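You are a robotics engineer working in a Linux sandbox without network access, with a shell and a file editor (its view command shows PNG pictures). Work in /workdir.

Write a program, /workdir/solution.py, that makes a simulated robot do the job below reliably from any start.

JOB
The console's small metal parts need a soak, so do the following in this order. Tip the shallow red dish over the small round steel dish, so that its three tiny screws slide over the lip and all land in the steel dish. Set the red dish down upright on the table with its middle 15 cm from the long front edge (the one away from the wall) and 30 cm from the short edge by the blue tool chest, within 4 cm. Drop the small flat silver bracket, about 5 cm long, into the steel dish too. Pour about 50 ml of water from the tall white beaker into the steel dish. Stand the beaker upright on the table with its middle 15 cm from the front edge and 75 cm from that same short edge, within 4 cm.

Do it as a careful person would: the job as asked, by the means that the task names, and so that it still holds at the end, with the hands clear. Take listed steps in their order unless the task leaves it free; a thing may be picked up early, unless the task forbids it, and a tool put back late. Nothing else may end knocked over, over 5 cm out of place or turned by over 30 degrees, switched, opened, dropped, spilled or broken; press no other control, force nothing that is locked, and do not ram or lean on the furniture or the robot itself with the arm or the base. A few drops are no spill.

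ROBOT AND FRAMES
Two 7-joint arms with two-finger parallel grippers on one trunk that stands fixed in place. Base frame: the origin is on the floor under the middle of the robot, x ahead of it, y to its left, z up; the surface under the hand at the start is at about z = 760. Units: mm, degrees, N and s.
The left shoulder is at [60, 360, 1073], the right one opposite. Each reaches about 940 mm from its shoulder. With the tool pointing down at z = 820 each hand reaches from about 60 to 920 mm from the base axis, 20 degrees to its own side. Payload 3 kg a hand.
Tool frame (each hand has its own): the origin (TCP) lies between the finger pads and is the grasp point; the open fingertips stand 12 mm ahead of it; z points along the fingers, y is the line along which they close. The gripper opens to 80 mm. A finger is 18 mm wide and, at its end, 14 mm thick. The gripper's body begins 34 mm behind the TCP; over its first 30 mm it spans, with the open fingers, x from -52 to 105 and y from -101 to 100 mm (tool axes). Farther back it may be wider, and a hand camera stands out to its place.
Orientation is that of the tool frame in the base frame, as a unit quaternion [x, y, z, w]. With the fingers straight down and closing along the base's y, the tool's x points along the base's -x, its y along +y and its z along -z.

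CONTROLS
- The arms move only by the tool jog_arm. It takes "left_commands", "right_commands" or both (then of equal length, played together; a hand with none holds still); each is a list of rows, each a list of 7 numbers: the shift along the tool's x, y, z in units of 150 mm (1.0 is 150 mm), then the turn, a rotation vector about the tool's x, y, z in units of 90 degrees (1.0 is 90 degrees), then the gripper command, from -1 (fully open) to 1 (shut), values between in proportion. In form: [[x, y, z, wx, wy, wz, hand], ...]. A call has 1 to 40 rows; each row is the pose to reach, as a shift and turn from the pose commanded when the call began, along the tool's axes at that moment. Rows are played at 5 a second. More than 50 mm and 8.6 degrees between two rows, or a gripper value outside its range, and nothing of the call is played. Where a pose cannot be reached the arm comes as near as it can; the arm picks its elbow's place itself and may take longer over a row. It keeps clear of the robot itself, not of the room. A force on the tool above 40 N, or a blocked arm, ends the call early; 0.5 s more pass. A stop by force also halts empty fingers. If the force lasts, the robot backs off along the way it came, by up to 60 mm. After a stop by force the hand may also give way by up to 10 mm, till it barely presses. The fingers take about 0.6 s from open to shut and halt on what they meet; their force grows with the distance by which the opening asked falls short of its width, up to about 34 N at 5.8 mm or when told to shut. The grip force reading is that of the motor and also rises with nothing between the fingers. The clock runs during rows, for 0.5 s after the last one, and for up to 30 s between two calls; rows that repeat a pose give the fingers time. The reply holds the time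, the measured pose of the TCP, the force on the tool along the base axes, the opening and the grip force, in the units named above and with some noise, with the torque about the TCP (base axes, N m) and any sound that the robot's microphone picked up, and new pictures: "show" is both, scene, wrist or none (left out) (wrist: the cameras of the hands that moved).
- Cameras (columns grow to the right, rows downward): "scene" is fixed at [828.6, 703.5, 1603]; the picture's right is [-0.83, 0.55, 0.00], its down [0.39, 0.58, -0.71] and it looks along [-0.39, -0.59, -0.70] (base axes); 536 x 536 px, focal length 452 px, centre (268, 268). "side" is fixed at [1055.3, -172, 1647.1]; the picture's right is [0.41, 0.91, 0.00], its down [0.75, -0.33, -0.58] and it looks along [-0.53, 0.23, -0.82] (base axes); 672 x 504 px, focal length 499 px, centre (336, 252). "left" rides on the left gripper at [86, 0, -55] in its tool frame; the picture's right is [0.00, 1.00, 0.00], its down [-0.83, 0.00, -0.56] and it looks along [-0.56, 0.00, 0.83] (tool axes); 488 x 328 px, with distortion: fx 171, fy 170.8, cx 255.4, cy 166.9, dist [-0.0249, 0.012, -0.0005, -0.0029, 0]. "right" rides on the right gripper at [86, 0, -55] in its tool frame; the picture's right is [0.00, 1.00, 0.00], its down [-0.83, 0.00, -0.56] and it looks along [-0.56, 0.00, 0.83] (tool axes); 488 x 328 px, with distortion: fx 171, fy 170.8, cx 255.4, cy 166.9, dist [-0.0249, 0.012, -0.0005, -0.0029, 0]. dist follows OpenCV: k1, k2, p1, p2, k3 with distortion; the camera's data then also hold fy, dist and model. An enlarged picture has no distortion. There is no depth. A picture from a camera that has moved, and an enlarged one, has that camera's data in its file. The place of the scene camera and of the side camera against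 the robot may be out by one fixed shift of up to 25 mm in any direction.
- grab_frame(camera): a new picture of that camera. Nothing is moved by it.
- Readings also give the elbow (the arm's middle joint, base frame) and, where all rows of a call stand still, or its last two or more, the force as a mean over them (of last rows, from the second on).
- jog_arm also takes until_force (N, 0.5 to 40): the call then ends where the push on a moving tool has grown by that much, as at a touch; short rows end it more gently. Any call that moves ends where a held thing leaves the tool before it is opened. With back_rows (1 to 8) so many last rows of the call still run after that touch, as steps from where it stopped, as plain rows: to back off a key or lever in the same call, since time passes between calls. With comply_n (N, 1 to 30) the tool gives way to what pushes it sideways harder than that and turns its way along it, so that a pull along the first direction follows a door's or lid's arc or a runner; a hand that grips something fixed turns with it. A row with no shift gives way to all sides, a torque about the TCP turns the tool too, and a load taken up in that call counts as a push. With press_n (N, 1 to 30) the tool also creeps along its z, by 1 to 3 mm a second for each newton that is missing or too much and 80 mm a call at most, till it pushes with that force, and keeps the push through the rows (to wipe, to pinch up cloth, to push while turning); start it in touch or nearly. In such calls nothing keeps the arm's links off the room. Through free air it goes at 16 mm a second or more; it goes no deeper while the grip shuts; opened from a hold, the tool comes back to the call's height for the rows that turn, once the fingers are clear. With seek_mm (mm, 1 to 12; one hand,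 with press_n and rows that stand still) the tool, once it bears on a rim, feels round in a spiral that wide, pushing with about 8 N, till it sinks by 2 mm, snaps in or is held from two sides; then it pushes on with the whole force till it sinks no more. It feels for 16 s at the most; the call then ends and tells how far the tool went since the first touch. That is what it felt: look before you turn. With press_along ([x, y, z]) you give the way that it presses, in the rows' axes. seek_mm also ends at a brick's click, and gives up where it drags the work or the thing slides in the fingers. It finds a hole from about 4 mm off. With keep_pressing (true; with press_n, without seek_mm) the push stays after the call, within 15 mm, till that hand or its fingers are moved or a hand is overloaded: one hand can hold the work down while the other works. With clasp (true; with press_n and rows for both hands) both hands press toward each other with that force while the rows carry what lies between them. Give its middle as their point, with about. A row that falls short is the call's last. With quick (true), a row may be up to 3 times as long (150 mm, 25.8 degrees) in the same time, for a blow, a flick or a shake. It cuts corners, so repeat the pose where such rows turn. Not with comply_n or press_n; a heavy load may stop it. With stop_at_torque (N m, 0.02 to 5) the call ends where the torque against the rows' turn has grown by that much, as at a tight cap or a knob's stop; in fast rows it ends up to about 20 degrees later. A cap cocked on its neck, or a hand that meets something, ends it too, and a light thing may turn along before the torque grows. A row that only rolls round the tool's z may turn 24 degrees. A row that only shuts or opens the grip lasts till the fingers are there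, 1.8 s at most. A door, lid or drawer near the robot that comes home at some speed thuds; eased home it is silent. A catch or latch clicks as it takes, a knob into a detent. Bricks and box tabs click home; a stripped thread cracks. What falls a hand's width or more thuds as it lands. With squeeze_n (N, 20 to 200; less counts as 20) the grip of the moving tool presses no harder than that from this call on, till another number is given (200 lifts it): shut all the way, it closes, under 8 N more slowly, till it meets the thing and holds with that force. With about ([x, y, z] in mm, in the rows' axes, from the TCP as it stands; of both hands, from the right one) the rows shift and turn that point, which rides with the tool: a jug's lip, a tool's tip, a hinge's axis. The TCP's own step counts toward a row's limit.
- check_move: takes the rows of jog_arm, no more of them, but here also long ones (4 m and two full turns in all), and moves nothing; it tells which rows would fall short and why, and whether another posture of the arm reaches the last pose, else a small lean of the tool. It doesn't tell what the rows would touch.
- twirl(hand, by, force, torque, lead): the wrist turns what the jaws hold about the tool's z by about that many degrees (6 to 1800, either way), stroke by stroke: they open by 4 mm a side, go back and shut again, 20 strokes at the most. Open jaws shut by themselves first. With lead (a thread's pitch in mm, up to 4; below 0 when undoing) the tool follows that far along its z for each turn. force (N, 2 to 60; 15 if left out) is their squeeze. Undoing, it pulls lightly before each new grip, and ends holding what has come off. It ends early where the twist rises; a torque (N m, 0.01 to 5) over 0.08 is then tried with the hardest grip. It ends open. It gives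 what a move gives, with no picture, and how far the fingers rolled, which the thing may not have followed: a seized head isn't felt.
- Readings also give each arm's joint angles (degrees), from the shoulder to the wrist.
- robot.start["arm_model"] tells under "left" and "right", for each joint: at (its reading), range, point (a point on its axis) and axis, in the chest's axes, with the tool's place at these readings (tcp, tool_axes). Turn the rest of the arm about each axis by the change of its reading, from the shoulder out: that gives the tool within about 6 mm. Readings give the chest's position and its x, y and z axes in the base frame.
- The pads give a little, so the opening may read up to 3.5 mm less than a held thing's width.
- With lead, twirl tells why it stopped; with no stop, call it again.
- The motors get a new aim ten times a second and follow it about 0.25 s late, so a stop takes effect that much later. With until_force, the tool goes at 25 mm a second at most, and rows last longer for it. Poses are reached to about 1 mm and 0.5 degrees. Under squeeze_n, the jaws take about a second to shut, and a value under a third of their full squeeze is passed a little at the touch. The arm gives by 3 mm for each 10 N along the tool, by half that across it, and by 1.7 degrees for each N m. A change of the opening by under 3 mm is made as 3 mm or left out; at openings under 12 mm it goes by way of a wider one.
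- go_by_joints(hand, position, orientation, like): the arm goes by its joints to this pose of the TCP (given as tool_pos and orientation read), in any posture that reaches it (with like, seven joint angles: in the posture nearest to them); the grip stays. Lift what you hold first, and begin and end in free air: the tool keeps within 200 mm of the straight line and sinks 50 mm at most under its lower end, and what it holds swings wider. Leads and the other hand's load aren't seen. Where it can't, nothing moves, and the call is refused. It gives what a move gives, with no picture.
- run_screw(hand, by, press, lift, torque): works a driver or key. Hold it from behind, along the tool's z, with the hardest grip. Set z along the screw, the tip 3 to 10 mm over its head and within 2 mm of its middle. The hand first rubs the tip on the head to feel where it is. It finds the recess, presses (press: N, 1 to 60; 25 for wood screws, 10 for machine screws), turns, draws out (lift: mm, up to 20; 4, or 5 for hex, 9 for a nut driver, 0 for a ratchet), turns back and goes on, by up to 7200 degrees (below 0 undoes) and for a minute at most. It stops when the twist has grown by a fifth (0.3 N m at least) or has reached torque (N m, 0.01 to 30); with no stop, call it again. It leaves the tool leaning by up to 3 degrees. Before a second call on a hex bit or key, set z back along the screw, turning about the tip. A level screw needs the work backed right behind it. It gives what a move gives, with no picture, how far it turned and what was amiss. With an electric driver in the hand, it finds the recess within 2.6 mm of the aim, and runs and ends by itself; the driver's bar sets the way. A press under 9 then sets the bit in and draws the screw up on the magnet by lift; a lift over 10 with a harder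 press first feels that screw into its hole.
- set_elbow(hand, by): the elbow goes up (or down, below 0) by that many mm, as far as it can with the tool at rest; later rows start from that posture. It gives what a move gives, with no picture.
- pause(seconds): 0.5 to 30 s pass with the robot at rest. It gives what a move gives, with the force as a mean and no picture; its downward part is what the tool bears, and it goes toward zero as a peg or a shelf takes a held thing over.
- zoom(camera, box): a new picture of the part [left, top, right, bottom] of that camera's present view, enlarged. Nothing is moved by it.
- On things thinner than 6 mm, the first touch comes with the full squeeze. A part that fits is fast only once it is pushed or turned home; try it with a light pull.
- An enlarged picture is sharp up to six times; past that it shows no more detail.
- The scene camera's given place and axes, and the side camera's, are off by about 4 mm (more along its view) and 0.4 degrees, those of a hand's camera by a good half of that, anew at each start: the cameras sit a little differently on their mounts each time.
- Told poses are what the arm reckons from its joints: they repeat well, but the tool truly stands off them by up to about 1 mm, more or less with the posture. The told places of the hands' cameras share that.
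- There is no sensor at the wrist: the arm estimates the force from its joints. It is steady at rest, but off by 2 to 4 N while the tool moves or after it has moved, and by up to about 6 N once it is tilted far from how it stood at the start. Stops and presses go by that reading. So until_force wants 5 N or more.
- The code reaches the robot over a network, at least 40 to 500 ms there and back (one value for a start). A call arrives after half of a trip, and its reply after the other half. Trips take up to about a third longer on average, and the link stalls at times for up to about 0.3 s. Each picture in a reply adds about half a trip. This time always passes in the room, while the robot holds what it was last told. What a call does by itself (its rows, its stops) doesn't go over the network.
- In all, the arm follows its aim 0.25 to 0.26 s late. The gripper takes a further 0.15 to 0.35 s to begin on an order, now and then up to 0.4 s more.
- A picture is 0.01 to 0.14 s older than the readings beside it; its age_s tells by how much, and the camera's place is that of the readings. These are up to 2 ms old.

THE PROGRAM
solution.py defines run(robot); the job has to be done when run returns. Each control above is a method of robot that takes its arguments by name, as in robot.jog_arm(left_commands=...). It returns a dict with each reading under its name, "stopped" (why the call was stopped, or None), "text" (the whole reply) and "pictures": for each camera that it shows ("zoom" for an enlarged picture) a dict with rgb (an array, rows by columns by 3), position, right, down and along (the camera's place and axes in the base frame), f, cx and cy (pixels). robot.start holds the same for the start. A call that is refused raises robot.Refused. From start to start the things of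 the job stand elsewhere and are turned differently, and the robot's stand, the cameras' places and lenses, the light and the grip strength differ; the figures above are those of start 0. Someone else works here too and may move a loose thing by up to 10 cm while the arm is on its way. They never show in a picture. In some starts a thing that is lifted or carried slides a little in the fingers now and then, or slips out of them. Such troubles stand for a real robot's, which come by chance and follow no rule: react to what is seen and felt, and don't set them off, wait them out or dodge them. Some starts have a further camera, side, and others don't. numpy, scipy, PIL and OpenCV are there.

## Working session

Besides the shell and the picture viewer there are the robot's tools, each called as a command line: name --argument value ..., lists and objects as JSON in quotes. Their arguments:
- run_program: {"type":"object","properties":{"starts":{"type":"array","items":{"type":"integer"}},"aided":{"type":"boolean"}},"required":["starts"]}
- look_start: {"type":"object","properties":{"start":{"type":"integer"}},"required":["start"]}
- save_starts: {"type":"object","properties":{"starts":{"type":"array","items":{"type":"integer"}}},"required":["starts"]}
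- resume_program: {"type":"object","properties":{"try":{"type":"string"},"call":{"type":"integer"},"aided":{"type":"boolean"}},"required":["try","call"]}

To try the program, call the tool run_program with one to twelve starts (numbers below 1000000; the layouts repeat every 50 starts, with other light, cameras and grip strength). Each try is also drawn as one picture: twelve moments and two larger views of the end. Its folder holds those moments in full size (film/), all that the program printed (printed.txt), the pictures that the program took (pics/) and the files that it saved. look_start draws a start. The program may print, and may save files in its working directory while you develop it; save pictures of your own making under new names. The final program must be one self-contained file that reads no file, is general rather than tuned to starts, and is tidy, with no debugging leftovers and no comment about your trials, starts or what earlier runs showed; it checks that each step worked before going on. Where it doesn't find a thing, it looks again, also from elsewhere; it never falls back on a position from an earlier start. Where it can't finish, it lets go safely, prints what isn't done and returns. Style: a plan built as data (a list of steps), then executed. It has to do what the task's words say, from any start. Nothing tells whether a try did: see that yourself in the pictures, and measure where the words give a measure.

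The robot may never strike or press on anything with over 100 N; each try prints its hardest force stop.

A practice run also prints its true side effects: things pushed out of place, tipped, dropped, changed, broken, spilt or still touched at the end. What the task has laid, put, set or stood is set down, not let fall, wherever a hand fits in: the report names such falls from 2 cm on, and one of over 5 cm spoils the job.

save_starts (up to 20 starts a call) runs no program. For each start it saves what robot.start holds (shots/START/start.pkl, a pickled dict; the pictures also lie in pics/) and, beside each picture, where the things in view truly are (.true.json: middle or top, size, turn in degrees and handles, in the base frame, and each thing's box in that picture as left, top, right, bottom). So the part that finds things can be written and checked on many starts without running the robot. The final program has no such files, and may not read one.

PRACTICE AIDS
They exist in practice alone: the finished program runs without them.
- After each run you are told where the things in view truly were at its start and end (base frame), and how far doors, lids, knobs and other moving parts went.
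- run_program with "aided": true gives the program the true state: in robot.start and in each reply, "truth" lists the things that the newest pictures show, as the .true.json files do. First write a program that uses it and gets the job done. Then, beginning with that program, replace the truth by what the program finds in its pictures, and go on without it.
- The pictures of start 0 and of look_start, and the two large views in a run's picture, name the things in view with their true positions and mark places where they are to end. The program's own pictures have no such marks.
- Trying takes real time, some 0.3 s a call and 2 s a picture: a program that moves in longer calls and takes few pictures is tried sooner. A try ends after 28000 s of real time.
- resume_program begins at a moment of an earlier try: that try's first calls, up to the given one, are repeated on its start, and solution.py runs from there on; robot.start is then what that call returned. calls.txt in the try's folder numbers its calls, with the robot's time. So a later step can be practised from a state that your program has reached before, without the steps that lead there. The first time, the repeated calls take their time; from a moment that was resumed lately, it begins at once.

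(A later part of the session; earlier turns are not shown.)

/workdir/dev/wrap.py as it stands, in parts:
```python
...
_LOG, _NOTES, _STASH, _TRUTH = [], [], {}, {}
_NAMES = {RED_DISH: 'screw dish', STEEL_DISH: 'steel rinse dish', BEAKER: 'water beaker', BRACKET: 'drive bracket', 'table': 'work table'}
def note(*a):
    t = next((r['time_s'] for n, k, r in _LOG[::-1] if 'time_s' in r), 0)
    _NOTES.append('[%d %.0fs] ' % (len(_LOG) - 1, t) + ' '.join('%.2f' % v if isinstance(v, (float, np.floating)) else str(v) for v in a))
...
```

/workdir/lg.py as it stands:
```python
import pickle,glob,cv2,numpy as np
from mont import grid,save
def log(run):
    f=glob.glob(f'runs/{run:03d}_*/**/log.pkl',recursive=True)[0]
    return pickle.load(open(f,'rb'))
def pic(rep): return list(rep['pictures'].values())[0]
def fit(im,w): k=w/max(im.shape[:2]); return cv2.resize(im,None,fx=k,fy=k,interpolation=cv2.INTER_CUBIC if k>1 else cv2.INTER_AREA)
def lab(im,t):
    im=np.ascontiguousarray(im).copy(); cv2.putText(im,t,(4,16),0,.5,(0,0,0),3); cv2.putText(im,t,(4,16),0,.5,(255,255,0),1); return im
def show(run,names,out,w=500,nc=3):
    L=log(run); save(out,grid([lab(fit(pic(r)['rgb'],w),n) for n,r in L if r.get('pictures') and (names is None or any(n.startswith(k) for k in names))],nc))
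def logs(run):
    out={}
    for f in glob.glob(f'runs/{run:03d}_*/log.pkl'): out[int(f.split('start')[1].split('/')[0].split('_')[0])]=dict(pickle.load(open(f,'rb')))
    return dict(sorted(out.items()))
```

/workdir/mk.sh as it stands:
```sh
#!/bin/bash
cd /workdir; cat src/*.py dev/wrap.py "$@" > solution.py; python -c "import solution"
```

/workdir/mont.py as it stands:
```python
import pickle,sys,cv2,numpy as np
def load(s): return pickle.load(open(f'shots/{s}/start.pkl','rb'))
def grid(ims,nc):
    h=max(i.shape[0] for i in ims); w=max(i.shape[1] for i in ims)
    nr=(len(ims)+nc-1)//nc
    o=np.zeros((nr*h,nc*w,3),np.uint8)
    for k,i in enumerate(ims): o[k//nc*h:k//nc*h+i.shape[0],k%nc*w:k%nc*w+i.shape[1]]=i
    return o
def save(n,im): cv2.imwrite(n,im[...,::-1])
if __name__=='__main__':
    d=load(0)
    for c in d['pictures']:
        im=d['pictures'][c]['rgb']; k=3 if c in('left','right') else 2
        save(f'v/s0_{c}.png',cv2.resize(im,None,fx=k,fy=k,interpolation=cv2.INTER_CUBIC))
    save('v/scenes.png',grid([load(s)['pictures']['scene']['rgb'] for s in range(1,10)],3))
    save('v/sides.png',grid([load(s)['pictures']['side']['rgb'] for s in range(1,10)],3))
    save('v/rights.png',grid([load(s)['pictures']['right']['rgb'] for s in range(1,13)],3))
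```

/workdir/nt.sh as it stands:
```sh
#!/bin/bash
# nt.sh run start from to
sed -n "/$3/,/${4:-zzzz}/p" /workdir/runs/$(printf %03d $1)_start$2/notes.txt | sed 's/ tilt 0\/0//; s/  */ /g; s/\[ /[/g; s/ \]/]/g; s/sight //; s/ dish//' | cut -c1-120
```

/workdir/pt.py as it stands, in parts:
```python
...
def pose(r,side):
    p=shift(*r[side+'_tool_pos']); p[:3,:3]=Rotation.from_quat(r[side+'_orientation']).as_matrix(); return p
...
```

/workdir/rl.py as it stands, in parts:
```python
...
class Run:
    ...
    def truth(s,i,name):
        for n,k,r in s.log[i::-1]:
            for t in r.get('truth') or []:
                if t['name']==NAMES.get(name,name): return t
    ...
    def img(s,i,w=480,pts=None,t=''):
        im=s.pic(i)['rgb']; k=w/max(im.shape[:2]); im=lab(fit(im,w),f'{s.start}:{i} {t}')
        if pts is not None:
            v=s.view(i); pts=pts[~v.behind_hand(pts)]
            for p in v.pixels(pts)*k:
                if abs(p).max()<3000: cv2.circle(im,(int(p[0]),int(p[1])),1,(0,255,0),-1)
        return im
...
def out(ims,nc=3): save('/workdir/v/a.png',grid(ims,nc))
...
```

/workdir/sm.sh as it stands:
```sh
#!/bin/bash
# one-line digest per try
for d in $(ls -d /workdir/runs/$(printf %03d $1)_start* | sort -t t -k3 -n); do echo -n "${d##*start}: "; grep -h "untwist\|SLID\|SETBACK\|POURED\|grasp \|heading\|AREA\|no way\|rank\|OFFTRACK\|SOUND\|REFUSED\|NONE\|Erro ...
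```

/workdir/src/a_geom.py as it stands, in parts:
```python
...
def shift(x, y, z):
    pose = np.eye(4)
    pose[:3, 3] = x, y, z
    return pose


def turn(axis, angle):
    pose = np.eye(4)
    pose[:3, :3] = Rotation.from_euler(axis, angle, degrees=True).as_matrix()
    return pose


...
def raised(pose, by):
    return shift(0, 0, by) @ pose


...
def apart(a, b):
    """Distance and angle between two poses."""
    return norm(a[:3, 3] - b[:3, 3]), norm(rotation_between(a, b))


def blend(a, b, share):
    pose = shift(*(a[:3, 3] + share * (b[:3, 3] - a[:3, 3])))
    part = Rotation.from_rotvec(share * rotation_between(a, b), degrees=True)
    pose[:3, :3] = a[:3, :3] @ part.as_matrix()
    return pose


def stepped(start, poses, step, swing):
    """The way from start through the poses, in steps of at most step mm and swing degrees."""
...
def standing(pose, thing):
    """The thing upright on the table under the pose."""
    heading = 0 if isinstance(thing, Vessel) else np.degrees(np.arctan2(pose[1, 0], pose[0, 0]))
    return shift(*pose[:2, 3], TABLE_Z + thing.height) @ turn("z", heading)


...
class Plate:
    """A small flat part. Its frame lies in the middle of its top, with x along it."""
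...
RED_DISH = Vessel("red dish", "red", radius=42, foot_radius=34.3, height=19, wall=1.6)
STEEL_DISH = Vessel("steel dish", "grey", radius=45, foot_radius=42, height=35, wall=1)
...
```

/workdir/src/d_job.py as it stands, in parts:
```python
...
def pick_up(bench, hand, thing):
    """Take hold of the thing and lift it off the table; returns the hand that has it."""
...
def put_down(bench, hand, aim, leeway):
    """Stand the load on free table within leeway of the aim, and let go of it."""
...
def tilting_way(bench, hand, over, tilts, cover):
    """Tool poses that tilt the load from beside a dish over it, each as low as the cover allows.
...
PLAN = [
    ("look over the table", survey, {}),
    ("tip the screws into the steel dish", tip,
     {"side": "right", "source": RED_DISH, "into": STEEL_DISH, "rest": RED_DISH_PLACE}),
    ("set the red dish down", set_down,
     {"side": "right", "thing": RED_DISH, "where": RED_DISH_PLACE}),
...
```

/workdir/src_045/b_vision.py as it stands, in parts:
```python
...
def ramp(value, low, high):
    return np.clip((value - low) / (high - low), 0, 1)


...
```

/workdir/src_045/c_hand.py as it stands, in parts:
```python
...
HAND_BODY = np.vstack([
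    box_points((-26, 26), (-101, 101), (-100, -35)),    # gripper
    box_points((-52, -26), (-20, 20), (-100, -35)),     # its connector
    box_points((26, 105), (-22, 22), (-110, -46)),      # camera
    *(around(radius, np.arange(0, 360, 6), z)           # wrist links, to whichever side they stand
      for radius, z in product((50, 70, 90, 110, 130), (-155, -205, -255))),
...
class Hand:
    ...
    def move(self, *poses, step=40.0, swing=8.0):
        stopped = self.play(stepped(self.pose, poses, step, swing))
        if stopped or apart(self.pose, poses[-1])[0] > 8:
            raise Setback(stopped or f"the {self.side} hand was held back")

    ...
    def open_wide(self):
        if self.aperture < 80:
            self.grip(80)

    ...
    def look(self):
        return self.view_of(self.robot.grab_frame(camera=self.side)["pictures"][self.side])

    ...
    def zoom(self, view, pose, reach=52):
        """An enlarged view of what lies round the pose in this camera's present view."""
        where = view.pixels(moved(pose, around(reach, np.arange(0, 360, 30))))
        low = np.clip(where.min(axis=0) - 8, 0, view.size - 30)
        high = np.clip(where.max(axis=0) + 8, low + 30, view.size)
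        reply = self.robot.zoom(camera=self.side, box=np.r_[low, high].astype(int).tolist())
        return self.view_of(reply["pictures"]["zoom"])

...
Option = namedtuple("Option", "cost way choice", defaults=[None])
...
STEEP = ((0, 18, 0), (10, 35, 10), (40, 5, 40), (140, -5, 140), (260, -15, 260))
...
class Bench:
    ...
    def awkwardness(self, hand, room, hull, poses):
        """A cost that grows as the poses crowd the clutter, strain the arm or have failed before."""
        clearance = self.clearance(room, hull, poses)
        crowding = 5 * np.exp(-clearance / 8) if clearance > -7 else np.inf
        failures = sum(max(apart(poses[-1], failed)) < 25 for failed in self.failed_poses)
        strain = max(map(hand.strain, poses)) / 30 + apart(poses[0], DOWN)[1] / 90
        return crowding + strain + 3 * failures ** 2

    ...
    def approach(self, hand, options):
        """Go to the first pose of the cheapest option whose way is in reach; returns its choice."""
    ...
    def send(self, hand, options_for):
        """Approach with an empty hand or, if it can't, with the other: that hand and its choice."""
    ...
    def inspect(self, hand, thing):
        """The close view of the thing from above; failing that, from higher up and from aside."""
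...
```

```bash
cd /workdir && ./sm.sh 46 | cut -c1-260; ./nt.sh 46 110 "== tip" "== pour"; cat rl.py; python - <<'E'
import pickle
L,_=pickle.load(open('runs/046_start110/log.pkl','rb'))
last=None
for i,(n,k,r) in enumerate(L):
    s=[t['centre'] for t in r.get('truth') or [] if t['name']=='case screw']
    if s and s!=last: print(i,n,s); last=s
E
```

```text
100: R296;gR 5 18 [30 -18 0];h-60;R0;A326;A363;gR 18 62 [22 0 -0];A1228;Ur;gL 187 30 [-0 -1 -0];h-90;.;POURED 49 278;
101: R301;gR 3 18 [-0 -18 0];h-60;R0;A275;A276;gR 13 32 [50 -0 -0];A1267;Ur;gL 102 30 [-0 -1 0];h-90;.;POURED 49 345;
102: R263;gR 6 18 [-0 -18 -0];h-75;R0;A257;A268;gR 10 62 [70 -0 0];A1123;Ur;gL 97 30 [0 -1 0];h-105;.;POURED 48 366;
103: R270;gR 4 18 [-0 -18 -0];h-75;R0;A215;A212;gR 37 32 [18 0 -20];A1166;Ur; rank 1 17 6;gL 219 30 [0 -1 0];h-90;.;POURED 52 348;
104: R278;gR 8 18 [15 -18 11];h-75;R0;A279;A289;gR 12 32 [50 -0 -0];A1134;gL 200 30 [0 -1 -0];h-90;.;POURED 49 350;
105: R280;gR 9 18 [29 -18 12];h-45;R0;A270;A268;gR 10 62 [13 0 0];A1154;Ur;gL 77 30 [-0 -1 -0];h-120;.;POURED 49 344;
106: R285;gR 9 18 [30 -18 12];h-60;R0;A253;A269;gR 17 62 [94 -0 -0];sight right bracket 0 NONE;SB@150 bracket is no longer at its place;A259;sight right bracket 0 NONE;gR 11 32 [2 0 -20];A1244;Ur;gL 136 30 [0 -1 -0];h-120;seat 6 SLID err [-0 -2 0] tilt 0/1 3;.
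107: R290;gR 4 18 [15 -18 0];h-75;R0;A266;A268;gR 12 62 [0 -0 -0];A1226;Ur;gL 160 30 [-0 -1 -0];h-105;.;POURED 48 335;
108: R274;gR 4 18 [15 -18 0];h-75;R0;A235;A209;gR 6 62 [-82 0 20];A1069;Ur;gL 101 30 [-0 -1 -0];h-105;.;POURED 49 320;
109: R287;gR 9 18 [15 -18 12];h-75;R0;A279;A273;gR 26 32 [19 -0 0];A1236;Ur;gL 101 30 [-30 -1 12];h-120;.;POURED 50 395;
110: R299;gR 4 18 [14 -18 0];SOUND heard: thud;h-75;seat 4 SLID err [-0 -0 -1] tilt 56/56 3;R0;A93;A92;gR 20 32 [13 0 -0];SB@154 bracket left fingers;A96;gR 21 32 [12 0 0];A979;Ur;gL 120 30 [0 -1 0];h-90;.;POURED 49 353;
111: R288;gR 7 18 [30 -18 0];h-60;R0;A272;A280;gR 23 32 [58 0 -20];A1103;gL 60 30 [0 -1 0];h-120;.;POURED 51 349;
[78 101s] == tip the screws into the steel
[84 118s] right steel 1.00 -0.03 [540. -52.3] err [0. -0.3 -0.5] 
[88 122s] right red 0.92 -1.27 [788.8 -190.2] err [-1.2 -0.2 -0.5] 
[88 122s] AREA red 299.52
[90 127s] grasp right 4.59 18 [14.9 -18.1 0.1]
[93 129s] right red 0.86 -0.79 [788.5 -190.] err [-1.5 -0. -0.5] 
[96 134s] right red 0.71 -0.98 [788.3 -189.8] err [-1.7 0.2 -0.5] 
[99 139s] bite 6.10 [778. -151.5 776.8] [0.6, 0.6, -0.6]
[100 141s] shut 3.40 [778. -151.5 777.4] [0.2, 0.5, 1.6] [22.0, 59.9, -3.4, 69.1, -19.3, 54.0, 16.8]
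[102 142s] seat 0.50 err [0.2 0. -0.3] tilt 4/4 3.40
[103 142s] route [-69, -51, -43, -42, -41, -41, -41, -24, -20, -20, -20, -20, -24, -29, -16, 5, 5, 0]
[104 148s] SOUND heard: thud
[104 148s] heading -75
[105 148s] seat 4.00 err [-1.3 1. 3.4] 3.00
[108 153s] seat 4.50 SLID err [-0.3 -0.2 -1.3] tilt 56/56 3.00
[110 153s] right steel 0.89 -0.29 [540.7 -51.9] err [0.7 0.1 -0.5] 
[112 161s] tilted 56 104 [525.4 2.6 875.3] [-7.0, 28.6, 41.1, 124.4, 32.4, 28.0, -13.9]
[113 161s] seat -0.50 err [-1.1 0.8 -0.7] tilt 56/56 3.00
[116 166s] route [79, 79, 59, 43, 43, 43, 43, 43, 43, 43, 42, 39, 27, 27, 27, 7, 0, 0, 0, 0]
[118 172s] seat -0.50 err [-0.1 -0.4 -1.1] 3.00
[119 174s] down 0.18 [0.5, 0.2, 0.6]
[125 180s] right red 0.96 -1.41 [463.1 -319.2] err [-0.9 -0.2 -0.5] 
[125 180s] AREA red 0.00
[129 184s] right steel 1.00 -0.04 [540. -52.5] err [-0. -0.5 -0.5] 
[129 184s] AREA steel 93.12
[129 184s] == set the red down
[133 188s] right red 0.95 -1.59 [463. -319.4] err [-1. -0.4 -0.5] 
[133 188s] == drop the bracket into the steel
[137 193s] right steel 1.00 -0.19 [540. -52.7] err [-0. -0.7 -0.5] 
[137 193s] AREA steel 92.80
[141 197s] right bracket 0.66 [649. -53.5] err [-1. -0.5 0.] 0 deg 
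[143 204s] grasp right 20.80 32 [13.9 0. -0.1]
[146 206s] right bracket 0.59 [654.5 -52.] err [4.5 1. 0.] 0 deg 
[149 212s] right bracket 0.52 [658. -51.] err [8. 2. 0.] 0 deg 
[151 218s] shut 13.30 [631.7 -58. 773.1] [-0.1, 1.5, -0.6] [36.3, 42.9, -8.8, 102.9, 10.5, 35.2, 6.9]
[153 219s] route [-35, -28, 5, 5, 5, 5, 0]
[154 222s] STOP stopped in row 5 (right hand): the held thing left the tool; the commanded pose is now the measured one
[154 222s] SETBACK the bracket left the fingers
[161 228s] right steel 1.00 -0.17 [539.7 -52.9] err [-0.3 -0.9 -0.5] 
[161 228s] AREA steel 96.16
[165 232s] right bracket 0.67 [614.4 -57.8] err [0.4 0.2 0.] 0 deg 
[167 237s] grasp right 21.77 32 [12. 0. 0.]
[170 239s] right bracket 0.53 [616.9 -57.8] err [2.9 0.2 0.] 0 deg 
[173 245s] right bracket 0.47 [614.9 -57.8] err [0.9 0.2 0.] 2 deg 
[175 251s] shut 13.30 [632. -54.1 773.1] [0.1, 0.3, 0.4] [37.3, 43.1, -9.5, 102.9, 11.6, 34.6, 8.7]
[177 252s] route [5, 5, 5, 5, 5, 0]
[180 255s] right steel 0.99 -0.42 [540. -52.3] err [0. -0.3 -0.5] 
[187 264s] right steel 1.00 -0.08 [539.8 -52.7] err [-0.2 -0.7 -0.5] 
[187 264s] AREA steel 979.20
[187 264s] == pour 50 ml into the steel
import pickle,glob,sys,time
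from lg import fit,lab
from mont import grid,save
exec(''.join(open(f).read() for f in sorted(glob.glob('/workdir/src/*.py'))))
np.set_printoptions(precision=1,suppress=True,linewidth=200)
def note(*a): pass
def error(*a): return ''
NAMES={RED_DISH:'screw dish',STEEL_DISH:'steel rinse dish',BEAKER:'water beaker',BRACKET:'drive bracket'}
class Run:
    def __init__(s,run,start=None):
        s.dir=glob.glob(f'/workdir/runs/{run:03d}_start{"*" if start is None else start}')[0]
        s.log,s.stash=pickle.load(open(s.dir+'/log.pkl','rb')); s.notes=open(s.dir+'/notes.txt').read().split('\n')
        s.start=int(s.dir.split('start')[1])
    def side(s,i): return s.log[i][1]['camera']
    def state(s,i,side=None):
        side=side or s.side(i)
        for n,k,r in s.log[i::-1]:
            if side+'_tool_pos' in r:
                T=shift(*r[side+'_tool_pos']); T[:3,:3]=Rotation.from_quat(r[side+'_orientation']).as_matrix(); return T,r[side+'_opening']
    def pic(s,i): return list(s.log[i][2]['pictures'].values())[0]
    def brown(s,side):
        if not hasattr(s,'b'+side):
            i=next(i for i,(n,k,r) in enumerate(s.log) if n=='grab_frame' and k['camera']==side)
            v=View(s.pic(i),*s.state(i),np.zeros(3)); setattr(s,'b'+side,np.nanmedian(v.read('tone',Patch.about(v.tool,130,5.).points(760)),axis=(0,1)))
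        return getattr(s,'b'+side)
    def view(s,i): return View(s.pic(i),*s.state(i),s.brown(s.side(i)))
    def truth(s,i,name):
        for n,k,r in s.log[i::-1]:
            for t in r.get('truth') or []:
                if t['name']==NAMES.get(name,name): return t
    def at(s,key): return [int(l[1:].split()[0]) for l in s.notes if l.startswith('[') and key in l]
    def img(s,i,w=480,pts=None,t=''):
        im=s.pic(i)['rgb']; k=w/max(im.shape[:2]); im=lab(fit(im,w),f'{s.start}:{i} {t}')
        if pts is not None:
            v=s.view(i); pts=pts[~v.behind_hand(pts)]
            for p in v.pixels(pts)*k:
                if abs(p).max()<3000: cv2.circle(im,(int(p[0]),int(p[1])),1,(0,255,0),-1)
        return im
def runs(run): return [Run(run,int(d.split('start')[1])) for d in sorted(glob.glob(f'/workdir/runs/{run:03d}_start*'),key=lambda d:int(d.split('start')[1]))]
def out(ims,nc=3): save('/workdir/v/a.png',grid(ims,nc))
def drawH(H,t=''):
    im=cv2.resize(cv2.applyColorMap(np.uint8(H*1.27),cv2.COLORMAP_TURBO)[...,::-1],None,fx=4,fy=4,interpolation=0).copy()
    for i in range(2,H.shape[0],5):
        for j in range(5,H.shape[1],7):
            if H[i,j]>0: cv2.putText(im,str(int(H[i,j])),(j*4-8,i*4+4),0,.33,(255,255,255),1)
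    return lab(im,t)
83 grab_frame [[779.0, -178.0, 766.0]]
88 zoom [[806.0, -190.0, 766.0], [779.0, -202.0, 766.0], [779.0, -178.0, 766.0]]
98 jog_arm [[805.0, -189.0, 766.0], [778.0, -200.0, 766.0], [778.0, -177.0, 766.0]]
99 jog_arm [[805.0, -189.0, 766.0], [778.0, -200.0, 766.0], [778.0, -176.0, 766.0]]
100 jog_arm [[805.0, -188.0, 767.0], [778.0, -200.0, 767.0], [778.0, -176.0, 767.0]]
101 jog_arm [[804.0, -188.0, 775.0], [777.0, -200.0, 775.0], [778.0, -176.0, 777.0]]
102 grab_frame [[804.0, -188.0, 775.0], [777.0, -200.0, 775.0], [778.0, -176.0, 776.0]]
104 jog_arm [[756.0, -218.0, 762.0], [735.0, -236.0, 762.0], [509.0, 26.0, 855.0]]
107 jog_arm [[756.0, -218.0, 762.0], [735.0, -236.0, 762.0], [530.0, -23.0, 805.0]]
110 zoom [[530.0, -23.0, 805.0]]
112 jog_arm [[557.0, -78.0, 766.0]]
145 grab_frame [[756.0, -218.0, 762.0], [735.0, -236.0, 762.0], [557.0, -78.0, 766.0]]
161 zoom [[557.0, -78.0, 766.0]]
169 grab_frame [[756.0, -218.0, 762.0], [735.0, -236.0, 762.0], [557.0, -78.0, 766.0]]
179 grab_frame [[735.0, -236.0, 762.0], [557.0, -78.0, 766.0]]
186 grab_frame [[557.0, -78.0, 766.0]]
253 grab_frame [[756.0, -218.0, 762.0]]
```

```bash
cd /workdir && ls dev runs | tr '\n' ' ' | sed 's/0[0-2][0-9]_start[0-9]* //g; s/03[0-5]_start[0-9]* //g; s/04[3-9]_start[0-9]* //g'; echo; cat dev/x5.py dev/x6.py 2>/dev/null | cut -c1-200; for r in 037 038 039 040; do for d in runs/${r}_*; do echo -n "$d: "; grep -h "CYC\|SLID\|SETBACK\|thud" $d/notes.txt | sed 's/^\[[0-9]* \([0-9]*\)s\]/\1/; s/err.*//; s/SETBACK the red dish //; s/\.00//g' | tr '\n' ';' | cut -c1-420; echo; done; done
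```

```text
dev: base.py e1.py e2.py e3.py e4.py e5.py e6.py wrap.py x1.py x2.py x3.py x4.py x5.py x6.py x7.py  runs: 036_start218 036_start223 036_start278 036_start280 036_start61 036_start62 036_start64 036_start65 037_start61 038_start61 039_start61 040_start218 040_start59 040_start61 040_start64 041_start218 041_start59 041_start61 041_start64 042_start66 042_start67 

def _run(robot):
    rows=[[0.00023537365537473914, -0.018479660516502083, -0.0562816603129833, 0.0, 0.0, 0.0, 1.0], [0.11329092374504247, 0.06436322074313429, -0.1601377576164138, 0.00025433418178359414, -0.000350376
    def look():
        rep=robot.zoom(camera='right',box=[120,120,320,280]); note(h.reading('opening'),h.reading('grasp_force'),[(t['name'][:4],np.int32(moved(inv(h.measured()),t['centre'])).tolist(),t.get('tilt')) 
    h=Hand(robot,'right'); h.aperture=0; way=[]
    h.play([h.pose]*4,squeeze_n=20); look()
    h.move(raised(h.pose,12),step=4); look(); T=h.pose
    for row in rows:
        P=shift(*np.array(row[:3])*150); P[:3,:3]=Rotation.from_rotvec(np.array(row[3:6])*90,degrees=True).as_matrix(); way.append(T@P)
    h.play(way[:1]); look(); look(); look(); h.play(way[1:]); look()
def _scr():
    tr=next(r['truth'] for n,k,r in _LOG[::-1] if n=='zoom')
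    d=next(t for t in tr if t['name']=='screw dish'); T=shift(*d['centre'])@turn('z',d['yaw'])
    return np.array([p for p in (moved(inv(T),t['centre']) for t in tr if t['name']=='case screw') if norm(p[:2])<36]).reshape(-1,3)
def _cycles(bench):
    h=bench.hands['right']; goals=[bench.table@shift(130,330,0),bench.table@shift(130,130,0)]
    bench.inspect(h,RED_DISH)
    for c in range(60):
        a=_scr(); what=''; o1=o2=0
        if not len(a): break
        try:
            pick_up(bench,h,RED_DISH); o1=h.reading('opening')
            g=max(goals,key=lambda g:gap(g,h.pose)); d=(g-h.pose@h.seat)[:2,3]
            if h.pose[0,3]<bench.table[0,3]+220: h.move(shift(*d*.15,28)@h.pose,shift(*d*.8,28)@h.pose,step=24)
            o2=h.reading('opening')
            put_down(bench,h,g,16)
        except Setback as e:
            what=str(e)[-60:]; free_hands(bench)
        bench.failed_poses=[]
        bench.inspect(h,RED_DISH); b=_scr()
        note('CYC',c,len(a),len(b),'%.0f'%max([norm(a-p,axis=1).min() for p in b]+[0]),o1,o2,h.slid,what)
        for n,k,r in _LOG[100:-40]: r.pop('pictures',0)
PLAN[1:7]=[('cycles',_cycles,{})]
ATTEMPTS=1
runs/037_start61: 
runs/038_start61: 
runs/039_start61: 
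runs/040_start218: 144 seat 9 SLID ;151 CYC 20 3 3 18 4.60 4.60 9 ;208 CYC 200 3 3 2 2.70 2.70 0 ;240 CYC 20 3 3 10 3 0 0 the red dish left the fingers;271 CYC 200 3 3 3 4.20 4.20 0 ;304 CYC 20 3 3 3 4.60 4.60 0 ;335 CYC 200 3 3 2 4.20 4.20 0 ;353 seat 7 SLID ;368 CYC 20 3 3 3 4.20 3.40 7 ;399 CYC 200 3 3 4 3.80 3.40 0 ;431 CYC 20 3 3 3 3 3 0 ;462 CYC 200 3 3 4 2.70 2.70 0 ;495 CYC 20 3 3 2 3 2.70 0 ;526 CYC 200 3 3 2 2.70 2.70 0 ;556 

runs/040_start59: 152 seat 10.50 SLID ;160 CYC 20 3 3 16 4 3.20 10.50 ;221 CYC 200 3 3 3 4.50 4.50 0 ;258 CYC 20 3 3 3 3 3 0 ;284 seat 14.50 SLID ;301 CYC 200 3 3 2 3.20 2.50 14.50 ;336 CYC 20 3 3 1 4.50 4.50 0 ;371 CYC 200 3 3 2 4.50 4.50 0 ;421 CYC 20 3 3 2 3.20 3.20 0 ;470 CYC 200 3 3 1 3.80 3.80 0 ;503 CYC 20 3 3 31 4.20 0 0 the red dish left the fingers;537 CYC 200 3 3 3 3.50 3.50 0 ;571 CYC 20 3 3 3 3 3 0 ;604 CYC 200 3 3 4 4.50

runs/040_start61: 160 CYC 20 3 3 5 3.80 3.80 0 ;193 CYC 200 3 3 1 3.80 3.80 0 ;215 SOUND heard: thud;219 seat 6.50 SLID ;226 CYC 20 3 1 21 4.30 3.40 6.50 ;259 CYC 200 1 1 2 3.90 3.90 0 ;292 CYC 20 1 1 2 4.30 4.30 0 ;325 CYC 200 1 1 1 4 4 0 ;359 CYC 20 1 1 1 4.30 4.30 0 ;392 CYC 200 1 1 4 3.80 3.80 0 ;426 CYC 20 1 1 2 3.40 3.40 0 ;451 seat 5 SLID ;458 CYC 200 1 1 3 2.90 2.50 5 ;492 CYC 20 1 1 2 3.30 3.30 0 ;517 seat 9 SLID ;525 CYC 200

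runs/040_start64: 163 CYC 20 3 3 17 4.40 0 0 the red dish left the fingers;201 CYC 200 3 3 1 2.70 2.70 0 ;237 CYC 20 3 3 2 3.10 2.70 0 ;267 CYC 200 3 3 13 2.70 0 0 the red dish left the fingers;302 CYC 20 3 3 3 3.10 3.10 0 ;336 CYC 200 3 3 2 3.10 3.10 0 ;371 CYC 20 3 3 1 3.70 3.70 0 ;432 CYC 200 3 3 1 3.70 3.10 0 ;463 seat 9 SLID ;471 CYC 20 3 3 1 3.70 2.70 9 ;505 CYC 200 3 3 4 2.70 2.70 0 ;540 CYC 20 3 3 4 3.10 3.10 0 ;574 CYC 200 3 
```

```bash
cd /workdir && python - <<'E'
from rl import *
r=Run(46,110)
print(r.truth(88,'case screw'), r.truth(0,'practice board'), r.truth(0,'soldering station'))
out([r.img(87,560),r.img(102,560),r.img(105,560),r.img(145,560,pts=np.array([[756.,-218,775],[735,-236,775]]))],2)
E
```

```text
{'name': 'case screw', 'centre': [806.0, -190.0, 766.0], 'size': [10.0, 5.0, 6.0], 'yaw': -91.0, 'tilt': 30, 'foot_top_z': [763.0, 770.0]} None None
```

View /workdir/v/a.png

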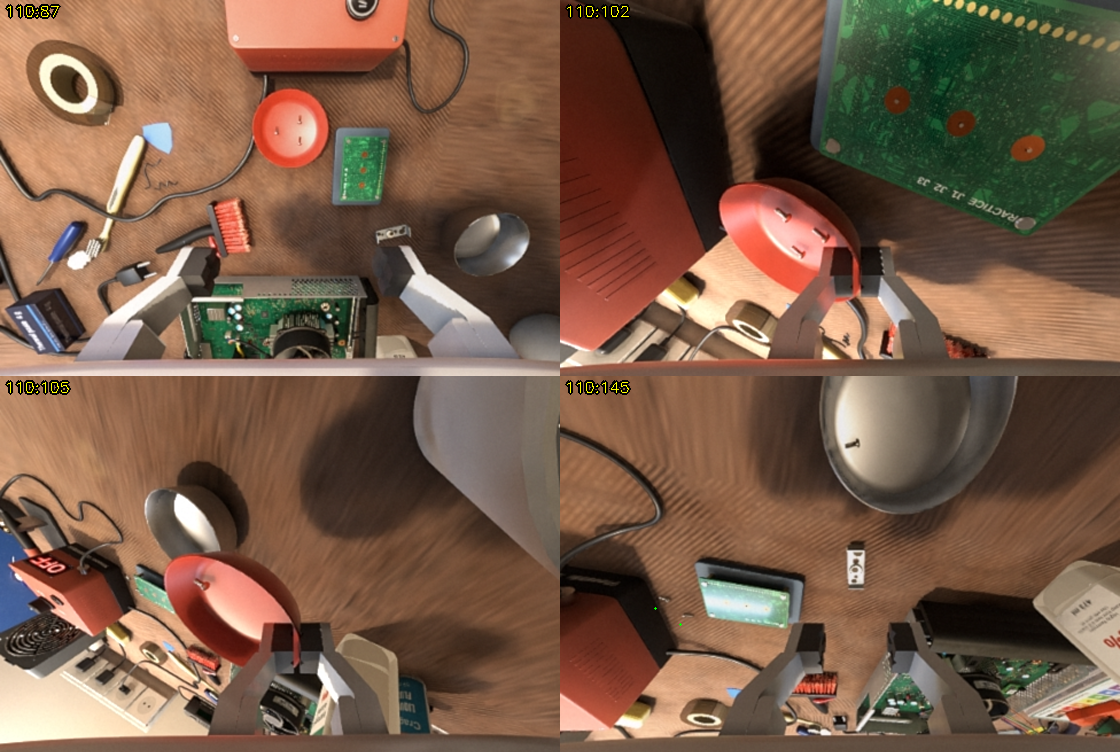

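```bash
cd /workdir && for r in 040 041; do for d in runs/${r}_*; do echo -n "$d: n=$(grep -c CYC $d/notes.txt) "; grep -h "CYC" $d/notes.txt | awk '$10!="0" || $11!="" || $5!=$6 || $7>6 {printf "%s:%s>%s mv%s sl%s %s; ",$4,$5,$6,$7,$10,$14}'; echo; done; done; diff <(sed -n '1,/development wrapper/p' runs/040_start61/solution.py) <(sed -n '1,/development wrapper/p' runs/041_start61/solution.py) | head -40; for r in 037 038 039; do cut -c1-200 runs/${r}_start61/notes.txt; echo; done; ./nt.sh 36 61 "shut" "heading" | head -6
```

```text
runs/040_start218: n=20 20:3>3 mv18 sl9.00 ; 20:3>3 mv10 sl0 left; 20:3>3 mv3 sl7.00 ; 200:3>0 mv0 sl4.50 ; 
runs/040_start59: n=24 20:3>3 mv16 sl10.50 ; 200:3>3 mv2 sl14.50 ; 20:3>3 mv31 sl0 left; 200:3>3 mv2 sl10.50 left; 
runs/040_start61: n=15 20:3>1 mv21 sl6.50 ; 200:1>1 mv3 sl5.00 ; 200:1>1 mv1 sl9.00 ; 20:1>0 mv0 sl4.50 ; 
runs/040_start64: n=24 20:3>3 mv17 sl0 left; 200:3>3 mv13 sl0 left; 20:3>3 mv1 sl9.00 ; 20:3>3 mv1 sl8.00 ; 
runs/041_start218: n=60 3:3>2 mv26 sl0 ; 4:2>1 mv23 sl5.50 ; 5:1>1 mv0 sl5.50 is; 6:1>1 mv0 sl5.50 is; 7:1>1 mv0 sl5.50 is; 8:1>1 mv0 sl5.50 is; 9:1>1 mv0 sl5.50 is; 10:1>1 mv0 sl5.50 is; 11:1>1 mv0 sl5.50 is; 12:1>1 mv0 sl5.50 is; 13:1>1 mv0 sl5.50 is; 14:1>1 mv0 sl5.50 is; 15:1>1 mv0 sl5.50 is; 16:1>1 mv0 sl5.50 is; 17:1>1 mv0 sl5.50 is; 18:1>1 mv0 sl5.50 is; 19:1>1 mv0 sl5.50 is; 20:1>1 mv0 sl5.50 is; 21:1>1 mv0 sl5.50 is; 22:1>1 mv0 sl5.50 is; 25:1>1 mv0 sl0 is; 26:1>1 mv0 sl0 is; 27:1>1 mv0 sl0 is; 28:1>1 mv0 sl0 is; 29:1>1 mv0 sl0 is; 30:1>1 mv0 sl0 is; 31:1>1 mv0 sl0 is; 32:1>1 mv0 sl0 is; 33:1>1 mv0 sl0 is; 34:1>1 mv0 sl0 is; 35:1>1 mv0 sl0 is; 36:1>1 mv0 sl0 is; 37:1>1 mv0 sl0 is; 38:1>1 mv0 sl0 is; 39:1>1 mv0 sl0 is; 40:1>1 mv0 sl0 is; 41:1>1 mv0 sl0 is; 42:1>1 mv0 sl0 is; 43:1>1 mv0 sl0 is; 44:1>1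 mv0 sl0 is; 45:1>1 mv0 sl0 is; 46:1>1 mv0 sl0 is; 47:1>1 mv0 sl0 is; 48:1>1 mv0 sl0 is; 49:1>1 mv0 sl0 is; 50:1>1 mv0 sl0 is; 51:1>1 mv0 sl0 is; 52:1>1 mv0 sl0 is; 53:1>1 mv0 sl0 is; 54:1>1 mv0 sl0 is; 55:1>1 mv0 sl0 is; 56:1>1 mv0 sl0 is; 57:1>1 mv0 sl0 is; 58:1>1 mv0 sl0 is; 59:1>1 mv0 sl0 is; 
runs/041_start59: n=60 1:3>3 mv2 sl11.00 ; 11:3>3 mv5 sl0 left; 14:3>3 mv5 sl9.50 ; 22:3>3 mv1 sl12.00 ; 35:3>3 mv15 sl0 left; 36:3>3 mv5 sl0 left; 52:3>3 mv4 sl9.50 left; 
runs/041_start61: n=60 11:3>3 mv4 sl5.50 ; 12:3>3 mv3 sl6.00 ; 15:3>3 mv13 sl4.50 ; 22:3>3 mv17 sl5.50 ; 27:3>3 mv4 sl8.00 ; 43:3>3 mv18 sl7.50 ; 44:3>2 mv11 sl0 ; 45:2>2 mv0 sl0 is; 46:2>2 mv0 sl0 is; 47:2>2 mv0 sl0 is; 48:2>2 mv0 sl0 is; 49:2>2 mv0 sl0 is; 50:2>2 mv0 sl0 is; 51:2>2 mv0 sl0 is; 52:2>2 mv0 sl0 is; 53:2>2 mv0 sl0 is; 54:2>2 mv0 sl0 is; 55:2>2 mv0 sl0 is; 56:2>2 mv0 sl0 is; 57:2>2 mv0 sl0 is; 58:2>2 mv0 sl0 is; 59:2>2 mv0 sl0 is; 
runs/041_start64: n=60 6:3>3 mv2 sl12.00 ; 12:3>2 mv30 sl7.50 ; 26:2>2 mv3 sl6.50 ; 27:2>2 mv1 sl5.50 ; 36:2>2 mv1 sl10.50 ; 38:2>2 mv1 sl5.00 ; 40:2>2 mv31 sl6.50 ; 43:2>2 mv2 sl7.00 ; 44:2>2 mv7 sl6.50 ; 45:2>2 mv8 sl0 left; 47:2>2 mv2 sl7.00 ; 
141a142,146
>     @property
>     def carrying_tilt(self):
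>         """A shallow vessel is carried with its lip raised, lest a jolt throw things over it."""
>         return 0 if self.deep else -8
> 
1010c1015,1019
<     hand.move(raised(hand.pose, 12), step=4)
---
>     lifted = raised(hand.pose, 12)
>     if bite:
>         heel = hand.seat @ shift(-thing.foot_radius, 0, -thing.height)
>         lifted = lifted @ heel @ turn("y", thing.carrying_tilt - tilt_of(lifted @ heel)) @ inv(heel)
>     hand.move(lifted, step=4, swing=3)
[1 144s] [727.9, -51.2, 797.7] 7.30 0.20 [-1.1, -0.5, -1.1]
[2 144s] [('screw dish', [739.0, -89.0, 785.0], 4), ('case screw', [756.0, -110.0, 793.0], 78), ('case screw', [733.0, -125.0, 795.0], 75), ('case screw', [733.0, -93.0, 781.0], 58)]
[3 145s] [722.8, -48.5, 800.8] 3.10 42.30 [-0.1, 0.0, -1.2]
[4 145s] [('screw dish', [734.0, -86.0, 787.0], 4), ('case screw', [750.0, -110.0, 785.0], 95), ('case screw', [737.0, -115.0, 782.0], 85), ('case screw', [729.0, -91.0, 783.0], 89)]
[5 146s] [717.9, -45.3, 804.0] 3.10 41.90 [-1.1, -0.2, -1.6]
[6 146s] [('screw dish', [729.0, -83.0, 790.0], 4), ('case screw', [745.0, -107.0, 788.0], 95), ('case screw', [732.0, -112.0, 784.0], 85), ('case screw', [724.0, -88.0, 786.0], 89)]
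[7 147s] [712.2, -42.3, 805.7] 3.10 41.80 [-0.6, 0.0, -0.4]
[8 147s] [('screw dish', [723.0, -80.0, 792.0], 4), ('case screw', [739.0, -104.0, 790.0], 95), ('case screw', [727.0, -109.0, 786.0], 85), ('case screw', [718.0, -85.0, 788.0], 89)]
[9 148s] [706.9, -39.6, 809.3] 3.10 41.90 [-0.8, -0.9, -1.7]
[10 148s] [('screw dish', [718.0, -77.0, 796.0], 4), ('case screw', [734.0, -101.0, 794.0], 95), ('case screw', [721.0, -106.0, 790.0], 85), ('case screw', [713.0, -82.0, 792.0], 89)]
[11 150s] [702.3, -36.1, 810.0] 3.10 41.80 [-1.2, 0.0, -1.0]
[12 150s] [('screw dish', [713.0, -74.0, 797.0], 4), ('case screw', [729.0, -98.0, 794.0], 95), ('case screw', [717.0, -103.0, 791.0], 85), ('case screw', [708.0, -79.0, 793.0], 89)]
[13 151s] [697.5, -33.9, 812.2] 3.10 41.50 [-1.2, -1.4, -1.7]
[14 151s] [('screw dish', [708.0, -71.0, 799.0], 4), ('case screw', [724.0, -95.0, 796.0], 95), ('case screw', [712.0, -101.0, 793.0], 85), ('case screw', [703.0, -76.0, 795.0], 89)]
[15 152s] [691.9, -31.0, 814.3] 3.10 42.50 [-1.1, -2.1, -1.1]
[16 152s] [('screw dish', [703.0, -69.0, 801.0], 4), ('case screw', [719.0, -93.0, 798.0], 95), ('case screw', [706.0, -98.0, 795.0], 85), ('case screw', [698.0, -73.0, 797.0], 89)]
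[17 153s] [686.8, -28.5, 814.3] 3.10 41.90 [0.3, -1.2, -0.7]
[18 153s] [('screw dish', [698.0, -66.0, 801.0], 4), ('case screw', [714.0, -90.0, 798.0], 95), ('case screw', [702.0, -95.0, 795.0], 85), ('case screw', [693.0, -70.0, 797.0], 89)]
[19 154s] [680.5, -23.9, 815.3] 3.10 42.10 [-0.7, 0.6, -0.6]
[20 154s] [('screw dish', [692.0, -61.0, 802.0], 4), ('case screw', [708.0, -85.0, 799.0], 95), ('case screw', [695.0, -91.0, 796.0], 85), ('case screw', [687.0, -66.0, 798.0], 89)]
[21 155s] [673.3, -19.8, 817.3] 3.10 42.30 [-1.0, -1.7, -1.4]
[22 155s] [('screw dish', [685.0, -58.0, 804.0], 4), ('case screw', [701.0, -81.0, 801.0], 95), ('case screw', [688.0, -87.0, 798.0], 85), ('case screw', [680.0, -62.0, 800.0], 89)]
[23 156s] [665.9, -16.5, 816.7] 3.10 41.90 [0.0, 1.6, 0.3]
[24 156s] [('screw dish', [677.0, -54.0, 803.0], 4), ('case screw', [693.0, -78.0, 800.0], 95), ('case screw', [680.0, -83.0, 797.0], 85), ('case screw', [672.0, -59.0, 799.0], 89)]

[0 139s] STOP stopped in row 1 (right hand): the force on the tool changed by as much as was asked; the commanded pose now l
[2 140s] 3.60 42.00 [('scre', [0, -33, 21], 2), ('case', [-15, -36, 25], 30), ('case', [13, -40, 26], 30), ('case', [6, -19, 18], 30)]
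[4 142s] 3.40 42.00 [('scre', [0, -33, 21], 4), ('case', [-15, -36, 25], 31), ('case', [13, -40, 28], 31), ('case', [6, -19, 18], 31)]
[6 143s] 7.30 0.50 [('scre', [-1, -33, 28], 5), ('case', [-16, -39, 35], 32), ('case', [13, -45, 37], 32), ('case', [5, -20, 26], 31)]
[7 143s] 7.30 0.50 [('scre', [-1, -33, 28], 5), ('case', [-16, -39, 35], 32), ('case', [13, -45, 37], 32), ('case', [5, -20, 26], 31)]
[8 143s] 7.30 0.50 [('scre', [-1, -33, 28], 5), ('case', [-16, -39, 35], 32), ('case', [13, -45, 37], 32), ('case', [5, -20, 26], 31)]
[9 146s] STOP stopped in row 7 (right hand): the held thing left the tool; the commanded pose is now the measured one
[10 146s] 0.00 33.20 [('scre', [-37, -65, 48], 0), ('case', [-54, -71, 54], 30), ('case', [-25, -79, 56], 30), ('case', [-29, -56, 49], 30)]

[0 139s] STOP stopped in row 1 (right hand): the force on the tool changed by as much as was asked; the commanded pose now l
[2 140s] 3.90 21.20 [('scre', [0, -33, 20], 1), ('case', [-15, -36, 24], 30), ('case', [13, -40, 26], 30), ('case', [6, -18, 18], 30)]
[4 142s] 3.80 20.70 [('scre', [0, -33, 21], 4), ('case', [-15, -36, 25], 31), ('case', [13, -40, 28], 31), ('case', [6, -19, 18], 31)]
[6 143s] 3.80 21.20 [('scre', [0, -33, 21], 4), ('case', [-14, -36, 25], 31), ('case', [13, -39, 27], 31), ('case', [7, -18, 18], 31)]
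[7 143s] 3.80 21.20 [('scre', [0, -33, 20], 4), ('case', [-14, -35, 25], 31), ('case', [13, -39, 27], 31), ('case', [6, -18, 18], 31)]
[8 143s] 3.80 21.20 [('scre', [0, -33, 20], 4), ('case', [-14, -35, 25], 31), ('case', [13, -39, 27], 31), ('case', [7, -18, 18], 31)]
[10 146s] 3.00 17.50 [('scre', [0, -32, 21], 4), ('case', [-14, -33, 26], 32), ('case', [14, -40, 27], 32), ('case', [7, -17, 18], 32)]

[100 140s] shut 3.60 [727.7 -51.3 777.9] [-1.7, 0.2, 3.2] [32.3, 59.4, -5.6, 69.6, -15.7, 56.9, 23.4]
[102 142s] seat 0.50 err [0.5 -0.6 0.4] tilt 4/4 3.40
[103 142s] route [9, 20, 26, 28, 28, 28, 28, 21, 21, 15, 2, 1, 1, 1, 1, 1, 1, 1, 1, 0, 0, 0, 0]
[104 149s] SOUND heard: thud
[104 149s] heading -60
[151 211s] shut 12.80 [626.1 62. 775.8] [-0.3, -1.2, -1.7] [38.8, 47.0, -1.1, 100.0, 30.2, 16.5, -49.7]
```

```bash
cd /workdir && cp -r src src_046 && cat > dev/x8.py <<'E'
def _spill(bench,h,at):
    cover,room,options=bench.cover(10),bench.room(),[]
    for heading in range(-180,180,15):
        way=tilting_way(bench,h,at@turn('z',heading),np.linspace(0,104,10),cover)
        options.append(Option(np.mean([(p@h.seat)[2,3] for p in way])/4+apart(h.pose,way[0])[1]/4+bench.awkwardness(h,room,HAND_BODY,way)+30*ramp(min(map(h.wrist_bend,way)),36,10)**2,way,heading))
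    heading=bench.approach(h,options)
    way=tilting_way(bench,h,at@turn('z',heading),np.linspace(0,104,22),cover)
    way=[raised(p,25*min(k/8,1)) for k,p in enumerate(way)]
    h.move(*way,way[-1],way[-1],*way[::-1],step=25)
def _data(bench):
    h=bench.hands['right']; bench.inspect(h,STEEL_DISH); bench.inspect(h,RED_DISH); home=bench.places[RED_DISH]
    pick_up(bench,h,RED_DISH)
    share=(int(bench.places[STEEL_DISH][0,3])%3)*0.25+0.1
    _spill(bench,h,blend(home,bench.places[STEEL_DISH],share))
    put_down(bench,h,bench.table@shift(150,300,0),16)
    for p in stepped(home,[home,bench.places[STEEL_DISH]],110,90):
        bench.places[SCREW]=standing(p,SCREW)
        h,_=bench.send(h,partial(bench.lookouts,SCREW,170,STEEP)); h.open_wide()
        h.zoom(h.look(),bench.places[SCREW],100)
        note('LOOK',p[:2,3],h.pose[2,3],[t['centre'] for t in _LOG[-1][2]['truth'] if t['name']=='case screw'])
SCREW=Plate('screw',10,5,5); _NAMES[SCREW]='case screw'
PLAN[1:7]=[('data',_data,{})]
ATTEMPTS=1
E
./mk.sh dev/x8.py
```

```text
(no output)
```

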